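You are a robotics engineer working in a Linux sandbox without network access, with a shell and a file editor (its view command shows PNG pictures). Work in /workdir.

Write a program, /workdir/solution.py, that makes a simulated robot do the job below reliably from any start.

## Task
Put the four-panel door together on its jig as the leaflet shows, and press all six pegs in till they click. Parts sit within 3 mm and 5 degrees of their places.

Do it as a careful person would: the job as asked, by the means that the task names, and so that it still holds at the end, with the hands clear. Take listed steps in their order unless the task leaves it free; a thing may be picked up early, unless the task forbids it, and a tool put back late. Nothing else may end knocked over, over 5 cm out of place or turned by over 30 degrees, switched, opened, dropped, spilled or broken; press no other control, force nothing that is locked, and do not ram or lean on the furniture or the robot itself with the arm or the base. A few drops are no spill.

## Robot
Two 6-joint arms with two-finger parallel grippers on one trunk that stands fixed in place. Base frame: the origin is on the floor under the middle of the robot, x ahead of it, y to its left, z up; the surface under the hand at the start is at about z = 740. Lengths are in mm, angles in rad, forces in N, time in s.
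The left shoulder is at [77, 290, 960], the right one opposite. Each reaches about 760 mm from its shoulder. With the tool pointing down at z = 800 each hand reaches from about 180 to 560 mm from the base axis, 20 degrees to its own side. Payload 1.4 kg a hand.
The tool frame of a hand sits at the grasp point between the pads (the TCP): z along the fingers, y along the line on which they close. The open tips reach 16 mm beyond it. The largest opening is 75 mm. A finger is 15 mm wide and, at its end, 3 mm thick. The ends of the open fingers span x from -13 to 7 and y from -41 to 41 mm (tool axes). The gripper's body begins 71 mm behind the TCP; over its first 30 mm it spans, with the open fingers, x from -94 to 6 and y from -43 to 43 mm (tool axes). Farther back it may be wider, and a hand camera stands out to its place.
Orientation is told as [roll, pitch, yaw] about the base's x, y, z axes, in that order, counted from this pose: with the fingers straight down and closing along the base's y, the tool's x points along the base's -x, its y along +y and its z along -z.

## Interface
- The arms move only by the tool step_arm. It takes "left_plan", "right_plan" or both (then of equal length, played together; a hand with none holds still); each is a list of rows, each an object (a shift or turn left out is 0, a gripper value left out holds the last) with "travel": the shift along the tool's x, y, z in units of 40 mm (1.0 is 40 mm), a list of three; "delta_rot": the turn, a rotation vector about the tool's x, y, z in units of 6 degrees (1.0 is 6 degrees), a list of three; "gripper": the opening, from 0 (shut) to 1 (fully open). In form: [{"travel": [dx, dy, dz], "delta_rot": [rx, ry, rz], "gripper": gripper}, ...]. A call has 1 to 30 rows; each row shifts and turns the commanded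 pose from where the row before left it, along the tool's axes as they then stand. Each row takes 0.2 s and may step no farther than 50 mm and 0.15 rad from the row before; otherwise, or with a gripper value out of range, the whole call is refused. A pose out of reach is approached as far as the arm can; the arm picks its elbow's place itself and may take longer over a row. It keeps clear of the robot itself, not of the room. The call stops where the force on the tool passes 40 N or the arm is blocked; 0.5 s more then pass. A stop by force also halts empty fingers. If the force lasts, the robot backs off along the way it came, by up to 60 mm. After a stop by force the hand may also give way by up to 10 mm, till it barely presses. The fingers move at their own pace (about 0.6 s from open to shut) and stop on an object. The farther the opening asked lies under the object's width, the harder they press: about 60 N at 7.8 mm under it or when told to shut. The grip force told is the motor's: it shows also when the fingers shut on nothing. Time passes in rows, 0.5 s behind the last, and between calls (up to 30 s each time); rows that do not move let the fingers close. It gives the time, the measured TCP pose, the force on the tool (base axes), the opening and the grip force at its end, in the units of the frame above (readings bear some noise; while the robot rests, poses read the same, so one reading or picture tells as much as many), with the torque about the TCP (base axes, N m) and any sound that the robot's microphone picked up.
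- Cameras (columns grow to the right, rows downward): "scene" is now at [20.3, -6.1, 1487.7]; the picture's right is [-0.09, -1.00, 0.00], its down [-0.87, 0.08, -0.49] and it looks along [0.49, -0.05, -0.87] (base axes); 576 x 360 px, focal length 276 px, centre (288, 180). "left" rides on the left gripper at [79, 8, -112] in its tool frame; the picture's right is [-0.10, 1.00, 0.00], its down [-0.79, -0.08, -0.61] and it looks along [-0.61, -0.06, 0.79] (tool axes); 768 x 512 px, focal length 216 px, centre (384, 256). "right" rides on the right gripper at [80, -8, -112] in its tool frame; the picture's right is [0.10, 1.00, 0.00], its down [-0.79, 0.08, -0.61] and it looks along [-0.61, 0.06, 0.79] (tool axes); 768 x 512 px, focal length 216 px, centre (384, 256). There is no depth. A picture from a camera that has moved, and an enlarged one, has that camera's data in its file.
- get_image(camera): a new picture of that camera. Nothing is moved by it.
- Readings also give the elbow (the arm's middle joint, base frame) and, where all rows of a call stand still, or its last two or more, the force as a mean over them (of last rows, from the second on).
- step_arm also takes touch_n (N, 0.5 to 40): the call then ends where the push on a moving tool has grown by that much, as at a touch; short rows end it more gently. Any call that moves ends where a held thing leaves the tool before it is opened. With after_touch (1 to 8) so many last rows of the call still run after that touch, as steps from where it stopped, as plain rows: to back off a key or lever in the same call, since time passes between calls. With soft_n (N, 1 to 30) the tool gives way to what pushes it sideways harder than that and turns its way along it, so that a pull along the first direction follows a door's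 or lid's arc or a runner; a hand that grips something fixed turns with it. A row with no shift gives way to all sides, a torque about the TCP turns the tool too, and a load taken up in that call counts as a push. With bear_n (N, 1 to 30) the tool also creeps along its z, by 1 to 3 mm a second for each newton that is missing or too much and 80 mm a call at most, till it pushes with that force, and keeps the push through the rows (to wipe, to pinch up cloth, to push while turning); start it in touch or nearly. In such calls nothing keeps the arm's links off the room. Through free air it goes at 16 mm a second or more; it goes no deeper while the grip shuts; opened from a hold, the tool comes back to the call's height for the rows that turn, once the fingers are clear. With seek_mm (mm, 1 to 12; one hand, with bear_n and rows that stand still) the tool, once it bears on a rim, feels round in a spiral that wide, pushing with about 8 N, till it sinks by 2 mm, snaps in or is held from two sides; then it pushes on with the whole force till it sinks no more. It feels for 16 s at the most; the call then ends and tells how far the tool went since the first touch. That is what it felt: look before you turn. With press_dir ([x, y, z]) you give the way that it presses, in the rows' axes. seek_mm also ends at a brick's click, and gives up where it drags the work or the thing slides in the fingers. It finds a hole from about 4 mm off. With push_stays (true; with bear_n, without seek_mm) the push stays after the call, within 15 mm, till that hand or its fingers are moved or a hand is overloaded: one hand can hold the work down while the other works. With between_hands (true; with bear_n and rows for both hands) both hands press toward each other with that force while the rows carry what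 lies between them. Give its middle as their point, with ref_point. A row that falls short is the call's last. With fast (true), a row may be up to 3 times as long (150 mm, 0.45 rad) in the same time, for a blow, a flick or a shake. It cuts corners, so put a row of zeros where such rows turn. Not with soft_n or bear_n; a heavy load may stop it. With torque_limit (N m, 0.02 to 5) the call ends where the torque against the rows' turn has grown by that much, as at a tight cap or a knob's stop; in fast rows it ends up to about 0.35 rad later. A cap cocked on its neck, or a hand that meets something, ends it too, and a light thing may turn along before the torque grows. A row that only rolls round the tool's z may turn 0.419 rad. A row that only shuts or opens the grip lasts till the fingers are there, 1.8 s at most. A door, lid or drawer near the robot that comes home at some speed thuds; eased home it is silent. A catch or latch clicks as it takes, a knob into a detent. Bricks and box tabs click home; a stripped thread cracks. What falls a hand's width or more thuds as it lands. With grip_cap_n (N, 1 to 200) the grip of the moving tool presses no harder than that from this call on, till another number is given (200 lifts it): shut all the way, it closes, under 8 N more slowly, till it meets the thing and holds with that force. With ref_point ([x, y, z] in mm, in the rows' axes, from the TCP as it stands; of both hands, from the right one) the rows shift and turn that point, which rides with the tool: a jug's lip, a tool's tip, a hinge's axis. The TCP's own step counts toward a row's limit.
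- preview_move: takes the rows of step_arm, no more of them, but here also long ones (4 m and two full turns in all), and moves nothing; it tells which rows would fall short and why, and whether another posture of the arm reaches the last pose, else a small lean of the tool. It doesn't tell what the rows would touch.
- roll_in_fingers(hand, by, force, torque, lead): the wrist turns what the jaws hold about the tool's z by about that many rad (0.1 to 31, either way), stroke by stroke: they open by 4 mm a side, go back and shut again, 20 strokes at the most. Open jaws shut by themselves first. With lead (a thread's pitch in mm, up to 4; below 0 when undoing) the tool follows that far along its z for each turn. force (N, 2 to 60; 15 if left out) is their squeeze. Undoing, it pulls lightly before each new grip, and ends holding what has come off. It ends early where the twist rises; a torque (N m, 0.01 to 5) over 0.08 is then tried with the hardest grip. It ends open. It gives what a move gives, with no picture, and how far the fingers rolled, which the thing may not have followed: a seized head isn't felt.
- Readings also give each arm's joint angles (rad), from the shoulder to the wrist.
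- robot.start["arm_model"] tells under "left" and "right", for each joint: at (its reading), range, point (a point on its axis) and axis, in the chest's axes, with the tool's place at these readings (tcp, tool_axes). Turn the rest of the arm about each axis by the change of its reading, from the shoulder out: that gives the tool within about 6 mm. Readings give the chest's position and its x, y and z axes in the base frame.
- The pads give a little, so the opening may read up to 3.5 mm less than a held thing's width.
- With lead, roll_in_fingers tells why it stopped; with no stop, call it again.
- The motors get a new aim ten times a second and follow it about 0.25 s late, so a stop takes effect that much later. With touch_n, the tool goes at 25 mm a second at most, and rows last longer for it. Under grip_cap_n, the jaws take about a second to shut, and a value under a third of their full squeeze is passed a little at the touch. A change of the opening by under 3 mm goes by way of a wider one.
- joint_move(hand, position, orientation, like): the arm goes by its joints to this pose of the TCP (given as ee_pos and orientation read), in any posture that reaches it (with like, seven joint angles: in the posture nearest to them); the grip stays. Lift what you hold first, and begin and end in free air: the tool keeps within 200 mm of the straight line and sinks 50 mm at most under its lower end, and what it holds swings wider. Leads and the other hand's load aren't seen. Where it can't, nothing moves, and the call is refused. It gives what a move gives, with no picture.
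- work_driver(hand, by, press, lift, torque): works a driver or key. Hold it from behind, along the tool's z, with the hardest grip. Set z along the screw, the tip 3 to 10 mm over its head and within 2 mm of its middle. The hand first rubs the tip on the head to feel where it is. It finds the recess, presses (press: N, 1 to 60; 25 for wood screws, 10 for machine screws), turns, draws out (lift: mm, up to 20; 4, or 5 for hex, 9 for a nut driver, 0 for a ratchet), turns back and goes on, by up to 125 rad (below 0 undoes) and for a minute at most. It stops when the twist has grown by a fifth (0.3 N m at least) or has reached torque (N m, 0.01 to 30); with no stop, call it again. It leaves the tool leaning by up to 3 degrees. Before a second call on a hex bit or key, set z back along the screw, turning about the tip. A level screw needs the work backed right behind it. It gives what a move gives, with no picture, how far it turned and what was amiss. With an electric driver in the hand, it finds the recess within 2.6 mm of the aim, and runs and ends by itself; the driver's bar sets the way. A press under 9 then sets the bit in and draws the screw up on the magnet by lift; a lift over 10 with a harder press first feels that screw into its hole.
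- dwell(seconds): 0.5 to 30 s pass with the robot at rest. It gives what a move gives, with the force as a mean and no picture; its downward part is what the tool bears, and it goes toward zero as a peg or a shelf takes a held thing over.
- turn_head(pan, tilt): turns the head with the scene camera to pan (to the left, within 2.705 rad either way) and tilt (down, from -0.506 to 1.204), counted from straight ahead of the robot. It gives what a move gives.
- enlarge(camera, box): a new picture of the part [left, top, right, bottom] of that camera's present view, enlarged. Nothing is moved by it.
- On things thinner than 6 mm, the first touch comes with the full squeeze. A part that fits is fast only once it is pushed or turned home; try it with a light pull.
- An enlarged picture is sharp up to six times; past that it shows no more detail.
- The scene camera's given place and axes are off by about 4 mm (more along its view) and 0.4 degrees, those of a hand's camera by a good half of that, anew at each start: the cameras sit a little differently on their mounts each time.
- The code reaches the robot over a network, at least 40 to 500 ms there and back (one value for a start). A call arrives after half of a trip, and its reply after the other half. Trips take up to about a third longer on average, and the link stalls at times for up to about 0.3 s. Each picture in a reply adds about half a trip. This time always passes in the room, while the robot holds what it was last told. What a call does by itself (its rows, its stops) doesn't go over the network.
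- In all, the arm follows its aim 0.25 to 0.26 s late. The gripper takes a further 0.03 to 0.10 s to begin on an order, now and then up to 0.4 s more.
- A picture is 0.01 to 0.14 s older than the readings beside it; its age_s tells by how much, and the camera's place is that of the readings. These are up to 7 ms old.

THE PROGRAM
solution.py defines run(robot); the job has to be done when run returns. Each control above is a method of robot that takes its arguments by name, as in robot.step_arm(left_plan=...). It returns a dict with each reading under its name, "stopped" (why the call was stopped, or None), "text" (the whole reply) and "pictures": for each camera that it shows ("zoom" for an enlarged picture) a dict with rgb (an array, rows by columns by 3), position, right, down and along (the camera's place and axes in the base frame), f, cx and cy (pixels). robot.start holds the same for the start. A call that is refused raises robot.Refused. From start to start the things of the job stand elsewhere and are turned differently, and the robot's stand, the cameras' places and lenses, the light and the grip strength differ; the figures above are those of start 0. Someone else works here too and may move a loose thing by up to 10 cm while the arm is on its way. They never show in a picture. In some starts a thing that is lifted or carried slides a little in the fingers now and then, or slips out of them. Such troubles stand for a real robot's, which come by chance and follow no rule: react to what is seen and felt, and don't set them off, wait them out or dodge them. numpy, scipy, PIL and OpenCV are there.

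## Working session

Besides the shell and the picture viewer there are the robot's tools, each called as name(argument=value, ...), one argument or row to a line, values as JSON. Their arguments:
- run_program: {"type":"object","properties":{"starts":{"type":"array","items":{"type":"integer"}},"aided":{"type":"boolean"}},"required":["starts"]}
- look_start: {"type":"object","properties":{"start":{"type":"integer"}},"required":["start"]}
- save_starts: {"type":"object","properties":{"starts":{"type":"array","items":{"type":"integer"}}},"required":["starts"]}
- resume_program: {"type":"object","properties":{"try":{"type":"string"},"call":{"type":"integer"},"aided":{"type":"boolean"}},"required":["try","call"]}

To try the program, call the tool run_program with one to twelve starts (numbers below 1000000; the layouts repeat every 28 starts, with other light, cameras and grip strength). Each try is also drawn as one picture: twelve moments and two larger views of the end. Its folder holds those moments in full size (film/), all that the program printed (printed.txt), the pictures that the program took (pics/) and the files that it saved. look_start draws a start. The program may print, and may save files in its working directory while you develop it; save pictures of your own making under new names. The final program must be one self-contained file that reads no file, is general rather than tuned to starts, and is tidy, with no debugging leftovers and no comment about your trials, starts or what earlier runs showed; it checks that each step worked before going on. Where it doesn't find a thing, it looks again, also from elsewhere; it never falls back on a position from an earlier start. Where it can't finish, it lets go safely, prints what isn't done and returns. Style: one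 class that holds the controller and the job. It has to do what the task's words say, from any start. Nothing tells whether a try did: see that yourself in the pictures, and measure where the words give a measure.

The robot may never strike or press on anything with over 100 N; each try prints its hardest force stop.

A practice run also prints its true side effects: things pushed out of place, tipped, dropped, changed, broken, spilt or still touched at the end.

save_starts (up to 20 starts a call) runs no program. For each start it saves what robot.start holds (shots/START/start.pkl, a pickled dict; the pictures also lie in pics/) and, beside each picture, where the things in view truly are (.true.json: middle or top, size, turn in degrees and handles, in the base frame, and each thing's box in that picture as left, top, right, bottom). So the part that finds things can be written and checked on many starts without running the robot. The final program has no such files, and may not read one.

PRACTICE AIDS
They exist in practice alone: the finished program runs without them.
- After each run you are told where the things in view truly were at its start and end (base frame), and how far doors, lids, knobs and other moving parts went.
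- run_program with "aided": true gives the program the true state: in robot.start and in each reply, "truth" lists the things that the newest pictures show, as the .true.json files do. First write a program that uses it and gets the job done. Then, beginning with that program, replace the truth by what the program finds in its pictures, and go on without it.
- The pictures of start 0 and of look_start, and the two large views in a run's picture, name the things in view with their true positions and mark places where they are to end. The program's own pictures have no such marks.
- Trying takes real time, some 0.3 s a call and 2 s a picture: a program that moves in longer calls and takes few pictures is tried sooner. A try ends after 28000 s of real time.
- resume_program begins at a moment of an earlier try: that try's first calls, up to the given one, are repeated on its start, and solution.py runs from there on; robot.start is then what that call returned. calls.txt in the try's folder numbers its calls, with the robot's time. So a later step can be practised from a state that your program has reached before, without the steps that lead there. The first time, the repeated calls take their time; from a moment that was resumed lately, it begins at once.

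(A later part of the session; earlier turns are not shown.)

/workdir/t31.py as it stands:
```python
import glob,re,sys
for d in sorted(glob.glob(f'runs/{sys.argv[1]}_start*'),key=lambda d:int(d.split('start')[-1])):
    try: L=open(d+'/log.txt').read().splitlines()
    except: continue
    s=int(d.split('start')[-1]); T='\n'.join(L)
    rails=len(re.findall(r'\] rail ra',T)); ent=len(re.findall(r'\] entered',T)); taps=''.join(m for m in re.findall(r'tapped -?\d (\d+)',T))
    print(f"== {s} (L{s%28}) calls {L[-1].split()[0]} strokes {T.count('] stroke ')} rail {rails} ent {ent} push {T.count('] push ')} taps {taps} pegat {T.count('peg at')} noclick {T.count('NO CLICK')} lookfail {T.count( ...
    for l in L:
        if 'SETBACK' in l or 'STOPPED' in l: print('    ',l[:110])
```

run_program(
  starts=[1008,1010,1011,1013,1015,1017,1019,1022,1024,1027,1031,1035],
)

```text
start 1008: the program ran to its end; ended at 1284 s after 644 calls; force stops 0; side effects: none; picture: runs/044_start1008/film.png
truly, at the start (base frame, mm): end rail middle [548.0, 275.0, 749.0], turned -92.0 degrees; lock rail middle [536.0, 481.0, 749.0], turned 36.0 degrees; end rail middle [492.0, 341.0, 749.0], turned -97.0 degrees; short muntin middle [692.0, -32.0, 749.0], turned 122.0 degrees; raised panel middle [233.0, -219.0, 749.0], turned 17.0 degrees; raised panel middle [598.0, -354.0, 749.0], turned -12.0 degrees; short muntin middle [457.0, -273.0, 749.0], turned -28.0 degrees; raised panel middle [303.0, -329.0, 749.0], turned 56.0 degrees; raised panel middle [614.0, -509.0, 749.0], turned 23.0 degrees; loose door stile middle [511.0, 199.0, 749.0], turned 180.0 degrees; walnut peg middle [406.0, -194.0, 761.0], turned -90.0 degrees; walnut peg middle [442.0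, -194.0, 761.0], turned -90.0 degrees; walnut peg middle [478.0, -194.0, 761.0], turned -90.0 degrees; walnut peg middle [514.0, -194.0, 761.0], turned -90.0 degrees; door jig middle [497.0, 0.0, 756.0], turned -90.0 degrees
truly, at the end (base frame, mm): end rail middle [499.0, -113.0, 758.0], turned 90.0 degrees; lock rail middle [500.0, 0.0, 758.0], turned 90.0 degrees; end rail middle [500.0, 112.0, 758.0], turned -90.0 degrees; short muntin middle [501.0, 55.0, 758.0], turned -90.0 degrees; raised panel middle [468.0, -57.0, 758.0], turned 90.0 degrees; raised panel middle [534.0, 55.0, 758.0], turned 90.0 degrees; short muntin middle [501.0, -57.0, 758.0], turned 90.0 degrees; raised panel middle [534.0, -57.0, 758.0], turned 90.0 degrees; raised panel middle [468.0, 55.0, 758.0], turned 90.0 degrees; loose door stile middle [427.0, 0.0, 758.0], turned -90.0 degrees; walnut peg middle [434.0, -112.0, 769.0], turned -80.0 degrees; walnut peg middle [434.0, 0.0, 769.0], turned -67.0 degrees; walnut peg middle [435.0, 112.0, 769.0], turned -57.0 degrees; walnut peg middle [565.0, -112.0, 769.0], turned -83.0 degrees; walnut peg middle [565.0, 0.0, 769.0], turned -72.0 degrees; walnut peg middle [565.0, 112.0, 769.0], turned -76.0 degrees
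Setback: the panel isn't where it was
The door is together and pegged.

start 1010: the program ran to its end; ended at 1172 s after 634 calls; force stops 1, the hardest at 40 N; side effects: none; picture: runs/044_start1010/film.png
truly, at the start (base frame, mm): end rail middle [548.0, 261.0, 749.0], turned 81.0 degrees; lock rail middle [600.0, 466.0, 749.0], turned -145.0 degrees; end rail middle [587.0, 343.0, 749.0], turned -86.0 degrees; short muntin middle [268.0, -243.0, 749.0], turned -50.0 degrees; raised panel middle [366.0, -361.0, 749.0], turned -162.0 degrees; raised panel middle [620.0, -344.0, 749.0], turned 14.0 degrees; short muntin middle [460.0, -292.0, 749.0], turned -3.0 degrees; raised panel middle [427.0, -473.0, 749.0], turned -111.0 degrees; raised panel middle [611.0, -490.0, 749.0], turned 128.0 degrees; loose door stile middle [542.0, 184.0, 749.0], turned 179.0 degrees; walnut peg middle [406.0, -194.0, 761.0], turned -90.0 degrees; walnut peg middle [442.0, -194.0, 761.0], turned -90.0 degrees; walnut peg middle [478.0, -194.0, 761.0], turned -90.0 degrees; walnut peg middle [514.0, -194.0, 761.0], turned -90.0 degrees; walnut peg middle [550.0, -194.0, 761.0], turned -90.0 degrees; walnut peg middle [586.0, -194.0, 761.0], turned -90.0 degrees
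truly, at the end (base frame, mm): end rail middle [500.0, -112.0, 758.0], turned 90.0 degrees; lock rail middle [500.0, 0.0, 758.0], turned -90.0 degrees; end rail middle [500.0, 112.0, 758.0], turned -90.0 degrees; short muntin middle [501.0, 56.0, 758.0], turned 90.0 degrees; raised panel middle [533.0, -56.0, 758.0], turned -90.0 degrees; raised panel middle [468.0, 56.0, 758.0], turned 90.0 degrees; short muntin middle [501.0, -56.0, 758.0], turned 90.0 degrees; raised panel middle [533.0, 56.0, 758.0], turned 90.0 degrees; raised panel middle [468.0, -56.0, 758.0], turned -90.0 degrees; loose door stile middle [427.0, -1.0, 758.0], turned -90.0 degrees; walnut peg middle [565.0, 112.0, 769.0], turned -71.0 degrees; walnut peg middle [434.0, -113.0, 769.0], turned -79.0 degrees; walnut peg middle [434.0, -1.0, 769.0], turned -66.0 degrees; walnut peg middle [434.0, 111.0, 769.0], turned -56.0 degrees; walnut peg middle [565.0, -112.0, 769.0], turned -82.0 degrees; walnut peg middle [565.0, 0.0, 769.0], turned -72.0 degrees
The door is together and pegged.

start 1011: the program ran to its end; ended at 1500 s after 723 calls; force stops 0; side effects: none; picture: runs/044_start1011/film.png
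truly, at the start (base frame, mm): end rail middle [583.0, 276.0, 749.0], turned -91.0 degrees; lock rail middle [383.0, 416.0, 749.0], turned -96.0 degrees; end rail middle [344.0, 340.0, 749.0], turned 90.0 degrees; short muntin middle [703.0, -68.0, 749.0], turned -67.0 degrees; raised panel middle [297.0, -326.0, 749.0], turned -112.0 degrees; raised panel middle [623.0, -256.0, 749.0], turned 178.0 degrees; short muntin middle [319.0, -160.0, 749.0], turned -107.0 degrees; raised panel middle [524.0, -379.0, 749.0], turned -109.0 degrees; raised panel middle [610.0, -498.0, 749.0], turned -169.0 degrees; loose door stile middle [404.0, 205.0, 749.0], turned 3.0 degrees; walnut peg middle [406.0, -194.0, 761.0], turned -90.0 degrees; walnut peg middle [442.0, -194.0, 761.0], turned -90.0 degrees; walnut peg middle [478.0, -194.0, 761.0], turned -90.0 degrees; walnut peg middle [514.0, -194.0, 761.0], turned -90.0 degrees; walnut peg middle [550.0, -194.0, 761.0], turned -90.0 degrees; walnut peg middle [586.0, -194.0, 761.0], turned -90.0 degrees
truly, at the end (base frame, mm): end rail middle [500.0, 112.0, 758.0], turned -90.0 degrees; lock rail middle [500.0, 0.0, 758.0], turned -90.0 degrees; end rail middle [500.0, -112.0, 758.0], turned 90.0 degrees; short muntin middle [501.0, 55.0, 758.0], turned 90.0 degrees; raised panel middle [534.0, -57.0, 758.0], turned -90.0 degrees; raised panel middle [468.0, 55.0, 758.0], turned -90.0 degrees; short muntin middle [501.0, -57.0, 758.0], turned -90.0 degrees; raised panel middle [534.0, 55.0, 758.0], turned -90.0 degrees; raised panel middle [469.0, -57.0, 758.0], turned -90.0 degrees; loose door stile middle [428.0, 0.0, 758.0], turned -90.0 degrees; walnut peg middle [565.0, 112.0, 769.0], turned -60.0 degrees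; walnut peg middle [435.0, -112.0, 769.0], turned -79.0 degrees; walnut peg middle [435.0, 0.0, 769.0], turned -66.0 degrees; walnut peg middle [435.0, 112.0, 769.0], turned -56.0 degrees; walnut peg middle [565.0, -112.0, 769.0], turned -86.0 degrees; walnut peg middle [565.0, 0.0, 769.0], turned -72.0 degrees
The door is together and pegged.

start 1013: the program ran to its end; ended at 1170 s after 651 calls; force stops 0; side effects: none; picture: runs/044_start1013/film.png
truly, at the start (base frame, mm): end rail middle [526.0, 265.0, 749.0], turned 97.0 degrees; lock rail middle [314.0, 350.0, 749.0], turned -14.0 degrees; end rail middle [516.0, 338.0, 749.0], turned -91.0 degrees; short muntin middle [507.0, -246.0, 749.0], turned -30.0 degrees; raised panel middle [489.0, -344.0, 749.0], turned 4.0 degrees; raised panel middle [274.0, -337.0, 749.0], turned -135.0 degrees; short muntin middle [293.0, -110.0, 749.0], turned -60.0 degrees; raised panel middle [523.0, -521.0, 749.0], turned -4.0 degrees; raised panel middle [738.0, -99.0, 749.0], turned 86.0 degrees; loose door stile middle [511.0, 199.0, 749.0], turned 180.0 degrees; walnut peg middle [406.0, -194.0, 761.0], turned -90.0 degrees; walnut peg middle [442.0, -194.0, 761.0], turned -90.0 degrees; walnut peg middle [478.0, -194.0, 761.0], turned -90.0 degrees; walnut peg middle [514.0, -194.0, 761.0], turned -90.0 degrees; walnut peg middle [550.0, -194.0, 761.0], turned -90.0 degrees; walnut peg middle [586.0, -194.0, 761.0], turned -90.0 degrees
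truly, at the end (base frame, mm): end rail middle [500.0, -112.0, 758.0], turned 90.0 degrees; lock rail middle [500.0, 0.0, 758.0], turned -90.0 degrees; end rail middle [500.0, 112.0, 758.0], turned -90.0 degrees; short muntin middle [501.0, -56.0, 758.0], turned 90.0 degrees; raised panel middle [534.0, 56.0, 758.0], turned 90.0 degrees; raised panel middle [469.0, -56.0, 758.0], turned -90.0 degrees; short muntin middle [501.0, 56.0, 758.0], turned -90.0 degrees; raised panel middle [534.0, -56.0, 758.0], turned 90.0 degrees; raised panel middle [468.0, 56.0, 758.0], turned 90.0 degrees; loose door stile middle [428.0, 0.0, 758.0], turned -90.0 degrees; walnut peg middle [406.0, -194.0, 761.0], turned -90.0 degrees; walnut peg middle [442.0, -194.0, 761.0], turned -90.0 degrees; walnut peg middle [478.0, -194.0, 761.0], turned -90.0 degrees; walnut peg middle [586.0, -88.0, 771.0], turned -97.0 degrees; walnut peg middle [565.0, 0.0, 769.0], turned -73.0 degrees; walnut peg middle [565.0, 112.0, 769.0], turned -77.0 degrees
Setback: the panel lies differently
Setback: the panel lies differently
Setback: the peg isn't where it was
Setback: the peg isn't where it was
Setback: the peg isn't where it was
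Setback: the fingers missed the peg
Setback: the peg isn't where it was
Setback: the fingers missed the peg
Setback: the peg isn't where it was
Setback: the peg isn't where it was
Setback: the peg isn't where it was
Setback: the peg isn't where it was
Setback: the peg isn't where it was
Stopped: the peg isn't where it was. Not in place: peg, peg, peg, peg.

start 1015: the program ran to its end; ended at 1010 s after 528 calls; force stops 0; side effects: none; picture: runs/044_start1015/film.png
truly, at the start (base frame, mm): end rail middle [523.0, 260.0, 749.0], turned -88.0 degrees; lock rail middle [520.0, 461.0, 749.0], turned 98.0 degrees; end rail middle [461.0, 357.0, 749.0], turned 100.0 degrees; short muntin middle [431.0, -432.0, 749.0], turned 157.0 degrees; raised panel middle [232.0, -228.0, 749.0], turned 7.0 degrees; raised panel middle [319.0, -348.0, 749.0], turned -174.0 degrees; short muntin middle [680.0, -11.0, 749.0], turned 80.0 degrees; raised panel middle [452.0, -311.0, 749.0], turned 108.0 degrees; raised panel middle [586.0, -437.0, 749.0], turned -116.0 degrees; loose door stile middle [494.0, 192.0, 749.0], turned -177.0 degrees; walnut peg middle [406.0, -194.0, 761.0], turned -90.0 degrees; walnut peg middle [442.0, -194.0, 761.0], turned -90.0 degrees; walnut peg middle [478.0, -194.0, 761.0], turned -90.0 degrees; walnut peg middle [514.0, -194.0, 761.0], turned -90.0 degrees; walnut peg middle [550.0, -194.0, 761.0], turned -90.0 degrees; door jig middle [497.0, 0.0, 756.0], turned -90.0 degrees
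truly, at the end (base frame, mm): end rail middle [500.0, 112.0, 758.0], turned -90.0 degrees; lock rail middle [500.0, 0.0, 758.0], turned 90.0 degrees; end rail middle [500.0, -112.0, 758.0], turned 90.0 degrees; short muntin middle [501.0, -56.0, 758.0], turned -90.0 degrees; raised panel middle [468.0, -56.0, 758.0], turned 90.0 degrees; raised panel middle [533.0, 56.0, 758.0], turned -90.0 degrees; short muntin middle [501.0, 56.0, 758.0], turned 90.0 degrees; raised panel middle [533.0, -56.0, 758.0], turned -90.0 degrees; raised panel middle [468.0, 56.0, 758.0], turned -90.0 degrees; loose door stile middle [428.0, -1.0, 758.0], turned -90.0 degrees; walnut peg middle [565.0, 112.0, 769.0], turned -56.0 degrees; walnut peg middle [435.0, -113.0, 769.0], turned -79.0 degrees; walnut peg middle [435.0, -1.0, 769.0], turned -66.0 degrees; walnut peg middle [435.0, 111.0, 769.0], turned -56.0 degrees; walnut peg middle [565.0, -112.0, 769.0], turned -82.0 degrees; walnut peg middle [565.0, 0.0, 769.0], turned -71.0 degrees
Setback: the panel isn't where it was
The door is together and pegged.

start 1017: the program ran to its end; ended at 1080 s after 595 calls; force stops 0; side effects: none; picture: runs/044_start1017/film.png
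truly, at the start (base frame, mm): end rail middle [500.0, 262.0, 749.0], turned -86.0 degrees; lock rail middle [501.0, 425.0, 749.0], turned -84.0 degrees; end rail middle [514.0, 324.0, 749.0], turned -85.0 degrees; short muntin middle [669.0, -36.0, 749.0], turned 44.0 degrees; raised panel middle [593.0, -338.0, 749.0], turned -172.0 degrees; raised panel middle [284.0, -234.0, 749.0], turned 19.0 degrees; short muntin middle [270.0, -15.0, 749.0], turned -56.0 degrees; raised panel middle [421.0, -469.0, 749.0], turned -119.0 degrees; raised panel middle [621.0, -460.0, 749.0], turned 5.0 degrees; loose door stile middle [479.0, 193.0, 749.0], turned 179.0 degrees; walnut peg middle [406.0, -194.0, 761.0], turned -90.0 degrees; walnut peg middle [442.0, -194.0, 761.0], turned -90.0 degrees; walnut peg middle [478.0, -194.0, 761.0], turned -90.0 degrees; walnut peg middle [514.0, -194.0, 761.0], turned -90.0 degrees; walnut peg middle [550.0, -194.0, 761.0], turned -90.0 degrees; walnut peg middle [586.0, -194.0, 761.0], turned -90.0 degrees
truly, at the end (base frame, mm): end rail middle [499.0, -112.0, 758.0], turned 90.0 degrees; lock rail middle [500.0, 0.0, 758.0], turned -90.0 degrees; end rail middle [500.0, 112.0, 758.0], turned -90.0 degrees; short muntin middle [501.0, -56.0, 758.0], turned -90.0 degrees; raised panel middle [533.0, 56.0, 758.0], turned -90.0 degrees; raised panel middle [469.0, -56.0, 758.0], turned 90.0 degrees; short muntin middle [500.0, 56.0, 758.0], turned -90.0 degrees; raised panel middle [534.0, -56.0, 758.0], turned 90.0 degrees; raised panel middle [467.0, 56.0, 758.0], turned 90.0 degrees; loose door stile middle [427.0, 0.0, 758.0], turned -90.0 degrees; walnut peg middle [434.0, -113.0, 769.0], turned -81.0 degrees; walnut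 peg middle [434.0, -1.0, 769.0], turned -67.0 degrees; walnut peg middle [435.0, 111.0, 769.0], turned -57.0 degrees; walnut peg middle [565.0, -112.0, 769.0], turned -84.0 degrees; walnut peg middle [565.0, 0.0, 769.0], turned -73.0 degrees; walnut peg middle [565.0, 112.0, 769.0], turned -77.0 degrees
Setback: the muntin slipped out of the right hand
The door is together and pegged.

start 1019: the program ran to its end; ended at 1312 s after 597 calls; force stops 0; side effects: none; picture: runs/044_start1019/film.png
truly, at the start (base frame, mm): end rail middle [581.0, 312.0, 749.0], turned -94.0 degrees; lock rail middle [406.0, 501.0, 749.0], turned 61.0 degrees; end rail middle [697.0, 386.0, 749.0], turned -180.0 degrees; short muntin middle [394.0, -241.0, 749.0], turned 43.0 degrees; raised panel middle [506.0, -244.0, 749.0], turned -14.0 degrees; raised panel middle [750.0, -45.0, 749.0], turned -122.0 degrees; short muntin middle [542.0, -343.0, 749.0], turned -168.0 degrees; raised panel middle [322.0, -370.0, 749.0], turned 160.0 degrees; raised panel middle [663.0, -333.0, 749.0], turned -70.0 degrees; loose door stile middle [540.0, 242.0, 749.0], turned -177.0 degrees; walnut peg middle [456.0, -144.0, 761.0], turned -90.0 degrees; walnut peg middle [492.0, -144.0, 761.0], turned -90.0 degrees; walnut peg middle [528.0, -144.0, 761.0], turned -90.0 degrees; walnut peg middle [564.0, -144.0, 761.0], turned -90.0 degrees; walnut peg middle [600.0, -144.0, 761.0], turned -90.0 degrees; walnut peg middle [636.0, -144.0, 761.0], turned -90.0 degrees
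truly, at the end (base frame, mm): end rail middle [550.0, 163.0, 758.0], turned -90.0 degrees; lock rail middle [550.0, 51.0, 758.0], turned 89.0 degrees; end rail middle [550.0, -64.0, 758.0], turned 91.0 degrees; short muntin middle [551.0, 107.0, 758.0], turned -90.0 degrees; raised panel middle [584.0, -6.0, 758.0], turned 90.0 degrees; raised panel middle [768.0, -118.0, 749.0], turned -174.0 degrees; short muntin middle [551.0, -6.0, 758.0], turned -90.0 degrees; raised panel middle [584.0, 107.0, 758.0], turned -90.0 degrees; raised panel middle [519.0, -5.0, 758.0], turned 90.0 degrees; loose door stile middle [477.0, -373.0, 749.0], turned 12.0 degrees; walnut peg middle [456.0, -144.0, 761.0], turned -90.0 degrees; walnut peg middle [492.0, -144.0, 761.0], turned -90.0 degrees; walnut peg middle [528.0, -144.0, 761.0], turned -90.0 degrees; walnut peg middle [564.0, -144.0, 761.0], turned -90.0 degrees; walnut peg middle [600.0, -144.0, 761.0], turned -90.0 degrees; walnut peg middle [636.0, -144.0, 761.0], turned -90.0 degrees
Setback: the stile slipped out of the right hand
Setback: the stile slipped out of the right hand
Setback: the stile isn't where it was
Setback: the stile isn't where it was
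Setback: the stile isn't where it was
Setback: the stile isn't where it was
Setback: the stile isn't where it was
Setback: the stile isn't where it was
Setback: the stile isn't where it was
Setback: the stile isn't where it was
Stopped: the stile isn't where it was. Not in place: panel, stile, peg, peg, peg, peg, peg, peg.

start 1022: the program ran to its end; ended at 1107 s after 605 calls; force stops 0; side effects: none; picture: runs/044_start1022/film.png
truly, at the start (base frame, mm): end rail middle [559.0, 260.0, 749.0], turned -97.0 degrees; lock rail middle [457.0, 414.0, 749.0], turned -38.0 degrees; end rail middle [619.0, 353.0, 749.0], turned -97.0 degrees; short muntin middle [327.0, -14.0, 749.0], turned 166.0 degrees; raised panel middle [361.0, -210.0, 749.0], turned 159.0 degrees; raised panel middle [734.0, -41.0, 749.0], turned -80.0 degrees; short muntin middle [537.0, -289.0, 749.0], turned -75.0 degrees; raised panel middle [593.0, -407.0, 749.0], turned 61.0 degrees; raised panel middle [449.0, -444.0, 749.0], turned -137.0 degrees; loose door stile middle [555.0, 192.0, 749.0], turned 177.0 degrees; walnut peg middle [456.0, -194.0, 761.0], turned -90.0 degrees; walnut peg middle [492.0, -194.0, 761.0], turned -90.0 degrees; walnut peg middle [528.0, -194.0, 761.0], turned -90.0 degrees; walnut peg middle [564.0, -194.0, 761.0], turned -90.0 degrees; walnut peg middle [600.0, -194.0, 761.0], turned -90.0 degrees; door jig middle [547.0, 0.0, 756.0], turned -90.0 degrees
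truly, at the end (base frame, mm): end rail middle [550.0, 112.0, 758.0], turned -90.0 degrees; lock rail middle [550.0, 0.0, 758.0], turned -90.0 degrees; end rail middle [550.0, -112.0, 758.0], turned 90.0 degrees; short muntin middle [551.0, 57.0, 758.0], turned 89.0 degrees; raised panel middle [584.0, -56.0, 758.0], turned -90.0 degrees; raised panel middle [517.0, 57.0, 758.0], turned -90.0 degrees; short muntin middle [551.0, -56.0, 758.0], turned 90.0 degrees; raised panel middle [518.0, -55.0, 758.0], turned 90.0 degrees; raised panel middle [583.0, 57.0, 758.0], turned -90.0 degrees; loose door stile middle [478.0, 0.0, 758.0], turned -90.0 degrees; walnut peg middle [615.0, 112.0, 769.0], turned -60.0 degrees; walnut peg middle [485.0, -112.0, 769.0], turned -80.0 degrees; walnut peg middle [485.0, 0.0, 769.0], turned -67.0 degrees; walnut peg middle [485.0, 112.0, 769.0], turned -57.0 degrees; walnut peg middle [615.0, -112.0, 769.0], turned -82.0 degrees; walnut peg middle [615.0, 0.0, 769.0], turned -73.0 degrees
The door is together and pegged.

start 1024: the program ran to its end; ended at 1147 s after 683 calls; force stops 0; side effects: none; picture: runs/044_start1024/film.png
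truly, at the start (base frame, mm): end rail middle [521.0, 273.0, 749.0], turned -90.0 degrees; lock rail middle [420.0, 438.0, 749.0], turned 100.0 degrees; end rail middle [482.0, 327.0, 749.0], turned -89.0 degrees; short muntin middle [257.0, -123.0, 749.0], turned -161.0 degrees; raised panel middle [257.0, -315.0, 749.0], turned -85.0 degrees; raised panel middle [597.0, -366.0, 749.0], turned -131.0 degrees; short muntin middle [678.0, -104.0, 749.0], turned 15.0 degrees; raised panel middle [419.0, -380.0, 749.0], turned -80.0 degrees; raised panel middle [566.0, -505.0, 749.0], turned 17.0 degrees; loose door stile middle [523.0, 202.0, 749.0], turned 176.0 degrees; walnut peg middle [406.0, -194.0, 761.0], turned -90.0 degrees; walnut peg middle [442.0, -194.0, 761.0], turned -90.0 degrees; walnut peg middle [478.0, -194.0, 761.0], turned -90.0 degrees; walnut peg middle [514.0, -194.0, 761.0], turned -90.0 degrees; walnut peg middle [550.0, -194.0, 761.0], turned -90.0 degrees; walnut peg middle [586.0, -194.0, 761.0], turned -90.0 degrees
truly, at the end (base frame, mm): end rail middle [500.0, -113.0, 758.0], turned 90.0 degrees; lock rail middle [500.0, -1.0, 758.0], turned 90.0 degrees; end rail middle [500.0, 111.0, 758.0], turned -90.0 degrees; short muntin middle [501.0, -57.0, 758.0], turned -90.0 degrees; raised panel middle [468.0, -57.0, 758.0], turned 90.0 degrees; raised panel middle [467.0, 55.0, 758.0], turned -90.0 degrees; short muntin middle [500.0, 55.0, 758.0], turned 91.0 degrees; raised panel middle [533.0, -57.0, 758.0], turned 90.0 degrees; raised panel middle [533.0, 55.0, 758.0], turned 91.0 degrees; loose door stile middle [427.0, 0.0, 758.0], turned -90.0 degrees; walnut peg middle [435.0, -112.0, 769.0], turned -81.0 degrees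; walnut peg middle [434.0, 0.0, 769.0], turned -68.0 degrees; walnut peg middle [434.0, 112.0, 769.0], turned -58.0 degrees; walnut peg middle [565.0, -112.0, 769.0], turned -84.0 degrees; walnut peg middle [565.0, 0.0, 769.0], turned -71.0 degrees; walnut peg middle [565.0, 112.0, 769.0], turned -76.0 degrees
The door is together and pegged.

start 1027: the program ran to its end; ended at 1009 s after 566 calls; force stops 0; side effects: none; picture: runs/044_start1027/film.png
truly, at the start (base frame, mm): end rail middle [519.0, 377.0, 749.0], turned -92.0 degrees; lock rail middle [575.0, 608.0, 749.0], turned 37.0 degrees; end rail middle [507.0, 446.0, 749.0], turned -90.0 degrees; short muntin middle [543.0, -350.0, 749.0], turned 153.0 degrees; raised panel middle [491.0, -239.0, 749.0], turned 56.0 degrees; raised panel middle [279.0, 100.0, 749.0], turned 69.0 degrees; short muntin middle [718.0, 133.0, 749.0], turned -9.0 degrees; raised panel middle [263.0, -113.0, 749.0], turned 56.0 degrees; raised panel middle [319.0, -335.0, 749.0], turned -88.0 degrees; loose door stile middle [488.0, 297.0, 749.0], turned -175.0 degrees; walnut peg middle [406.0, -94.0, 761.0], turned -90.0 degrees; walnut peg middle [442.0, -94.0, 761.0], turned -90.0 degrees; walnut peg middle [478.0, -94.0, 761.0], turned -90.0 degrees; walnut peg middle [514.0, -94.0, 761.0], turned -90.0 degrees; door jig middle [497.0, 100.0, 756.0], turned -90.0 degrees
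truly, at the end (base frame, mm): end rail middle [500.0, -12.0, 758.0], turned 90.0 degrees; lock rail middle [500.0, 100.0, 758.0], turned 90.0 degrees; end rail middle [500.0, 212.0, 758.0], turned -90.0 degrees; short muntin middle [501.0, 44.0, 758.0], turned -90.0 degrees; raised panel middle [533.0, 156.0, 758.0], turned 90.0 degrees; raised panel middle [469.0, 44.0, 758.0], turned 90.0 degrees; short muntin middle [501.0, 156.0, 758.0], turned -90.0 degrees; raised panel middle [468.0, 156.0, 758.0], turned 89.0 degrees; raised panel middle [534.0, 44.0, 758.0], turned 90.0 degrees; loose door stile middle [428.0, 99.0, 758.0], turned -90.0 degrees; walnut peg middle [565.0, 212.0, 769.0], turned -52.0 degrees; walnut peg middle [565.0, 100.0, 769.0], turned -66.0 degrees; walnut peg middle [435.0, -13.0, 769.0], turned -78.0 degrees; walnut peg middle [435.0, 99.0, 769.0], turned -66.0 degrees; walnut peg middle [435.0, 211.0, 769.0], turned -55.0 degrees; walnut peg middle [565.0, -12.0, 769.0], turned -79.0 degrees
The door is together and pegged.

start 1031: the program ran to its end; ended at 1083 s after 629 calls; force stops 0; side effects: none; picture: runs/044_start1031/film.png
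truly, at the start (base frame, mm): end rail middle [557.0, 332.0, 749.0], turned 87.0 degrees; lock rail middle [343.0, 380.0, 749.0], turned -90.0 degrees; end rail middle [463.0, 493.0, 749.0], turned 63.0 degrees; short muntin middle [509.0, -337.0, 749.0], turned 107.0 degrees; raised panel middle [530.0, -499.0, 749.0], turned 178.0 degrees; raised panel middle [633.0, -280.0, 749.0], turned 66.0 degrees; short muntin middle [667.0, 44.0, 749.0], turned 122.0 degrees; raised panel middle [392.0, -475.0, 749.0], turned -144.0 degrees; raised panel middle [644.0, -448.0, 749.0], turned -95.0 degrees; loose door stile middle [496.0, 224.0, 749.0], turned -162.0 degrees; walnut peg middle [406.0, -194.0, 761.0], turned -90.0 degrees; walnut peg middle [442.0, -194.0, 761.0], turned -90.0 degrees; walnut peg middle [478.0, -194.0, 761.0], turned -90.0 degrees; walnut peg middle [514.0, -194.0, 761.0], turned -90.0 degrees; walnut peg middle [550.0, -194.0, 761.0], turned -90.0 degrees; walnut peg middle [586.0, -194.0, 761.0], turned -90.0 degrees
truly, at the end (base frame, mm): end rail middle [500.0, -112.0, 758.0], turned 90.0 degrees; lock rail middle [500.0, 0.0, 758.0], turned -90.0 degrees; end rail middle [500.0, 112.0, 758.0], turned -90.0 degrees; short muntin middle [501.0, -57.0, 758.0], turned -90.0 degrees; raised panel middle [533.0, 56.0, 758.0], turned -90.0 degrees; raised panel middle [468.0, 55.0, 758.0], turned 90.0 degrees; short muntin middle [501.0, 55.0, 758.0], turned 91.0 degrees; raised panel middle [534.0, -56.0, 758.0], turned -90.0 degrees; raised panel middle [469.0, -57.0, 758.0], turned 90.0 degrees; loose door stile middle [428.0, 0.0, 758.0], turned -90.0 degrees; walnut peg middle [435.0, -112.0, 769.0], turned -80.0 degrees; walnut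 peg middle [435.0, 0.0, 769.0], turned -67.0 degrees; walnut peg middle [435.0, 112.0, 769.0], turned -56.0 degrees; walnut peg middle [565.0, -112.0, 769.0], turned -83.0 degrees; walnut peg middle [565.0, 0.0, 769.0], turned -72.0 degrees; walnut peg middle [565.0, 112.0, 769.0], turned -77.0 degrees
Setback: the panel slipped out of the right hand
Setback: the fingers missed the muntin
Setback: the fingers missed the muntin
The door is together and pegged.

start 1035: the program ran to its end; ended at 1060 s after 603 calls; force stops 0; side effects: none; picture: runs/044_start1035/film.png
truly, at the start (base frame, mm): end rail middle [504.0, 170.0, 749.0], turned -92.0 degrees; lock rail middle [457.0, 103.0, 749.0], turned -87.0 degrees; end rail middle [400.0, 410.0, 749.0], turned -118.0 degrees; short muntin middle [332.0, -399.0, 749.0], turned 88.0 degrees; raised panel middle [529.0, -370.0, 749.0], turned 12.0 degrees; raised panel middle [613.0, -484.0, 749.0], turned 155.0 degrees; short muntin middle [757.0, -223.0, 749.0], turned -111.0 degrees; raised panel middle [388.0, -564.0, 749.0], turned 122.0 degrees; raised panel middle [558.0, -628.0, 749.0], turned -133.0 degrees; loose door stile middle [383.0, 265.0, 749.0], turned -20.0 degrees; walnut peg middle [406.0, -294.0, 761.0], turned -90.0 degrees; walnut peg middle [442.0, -294.0, 761.0], turned -90.0 degrees; walnut peg middle [478.0, -294.0, 761.0], turned -90.0 degrees; walnut peg middle [514.0, -294.0, 761.0], turned -90.0 degrees; walnut peg middle [550.0, -294.0, 761.0], turned -90.0 degrees; walnut peg middle [586.0, -294.0, 761.0], turned -90.0 degrees
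truly, at the end (base frame, mm): end rail middle [500.0, -212.0, 758.0], turned 90.0 degrees; lock rail middle [500.0, -99.0, 758.0], turned -91.0 degrees; end rail middle [500.0, 13.0, 758.0], turned -91.0 degrees; short muntin middle [501.0, -43.0, 758.0], turned -91.0 degrees; raised panel middle [534.0, -156.0, 758.0], turned 90.0 degrees; raised panel middle [468.0, -43.0, 758.0], turned -91.0 degrees; short muntin middle [501.0, -155.0, 758.0], turned -90.0 degrees; raised panel middle [533.0, -44.0, 758.0], turned -91.0 degrees; raised panel middle [469.0, -155.0, 758.0], turned 90.0 degrees; loose door stile middle [428.0, -99.0, 758.0], turned -90.0 degrees; walnut peg middle [435.0, -211.0, 769.0], turned -78.0 degrees; walnut peg middle [435.0, -99.0, 769.0], turned -63.0 degrees; walnut peg middle [435.0, 13.0, 769.0], turned -51.0 degrees; walnut peg middle [565.0, -212.0, 769.0], turned -81.0 degrees; walnut peg middle [565.0, -100.0, 769.0], turned -69.0 degrees; walnut peg middle [565.0, 12.0, 769.0], turned -60.0 degrees
truly, parts that move: right pull-out support slides from 0 (shut) to 260 (open) mm: 0 at the start, 0 to 0 on the way, 0 at the end
The door is together and pegged.
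```

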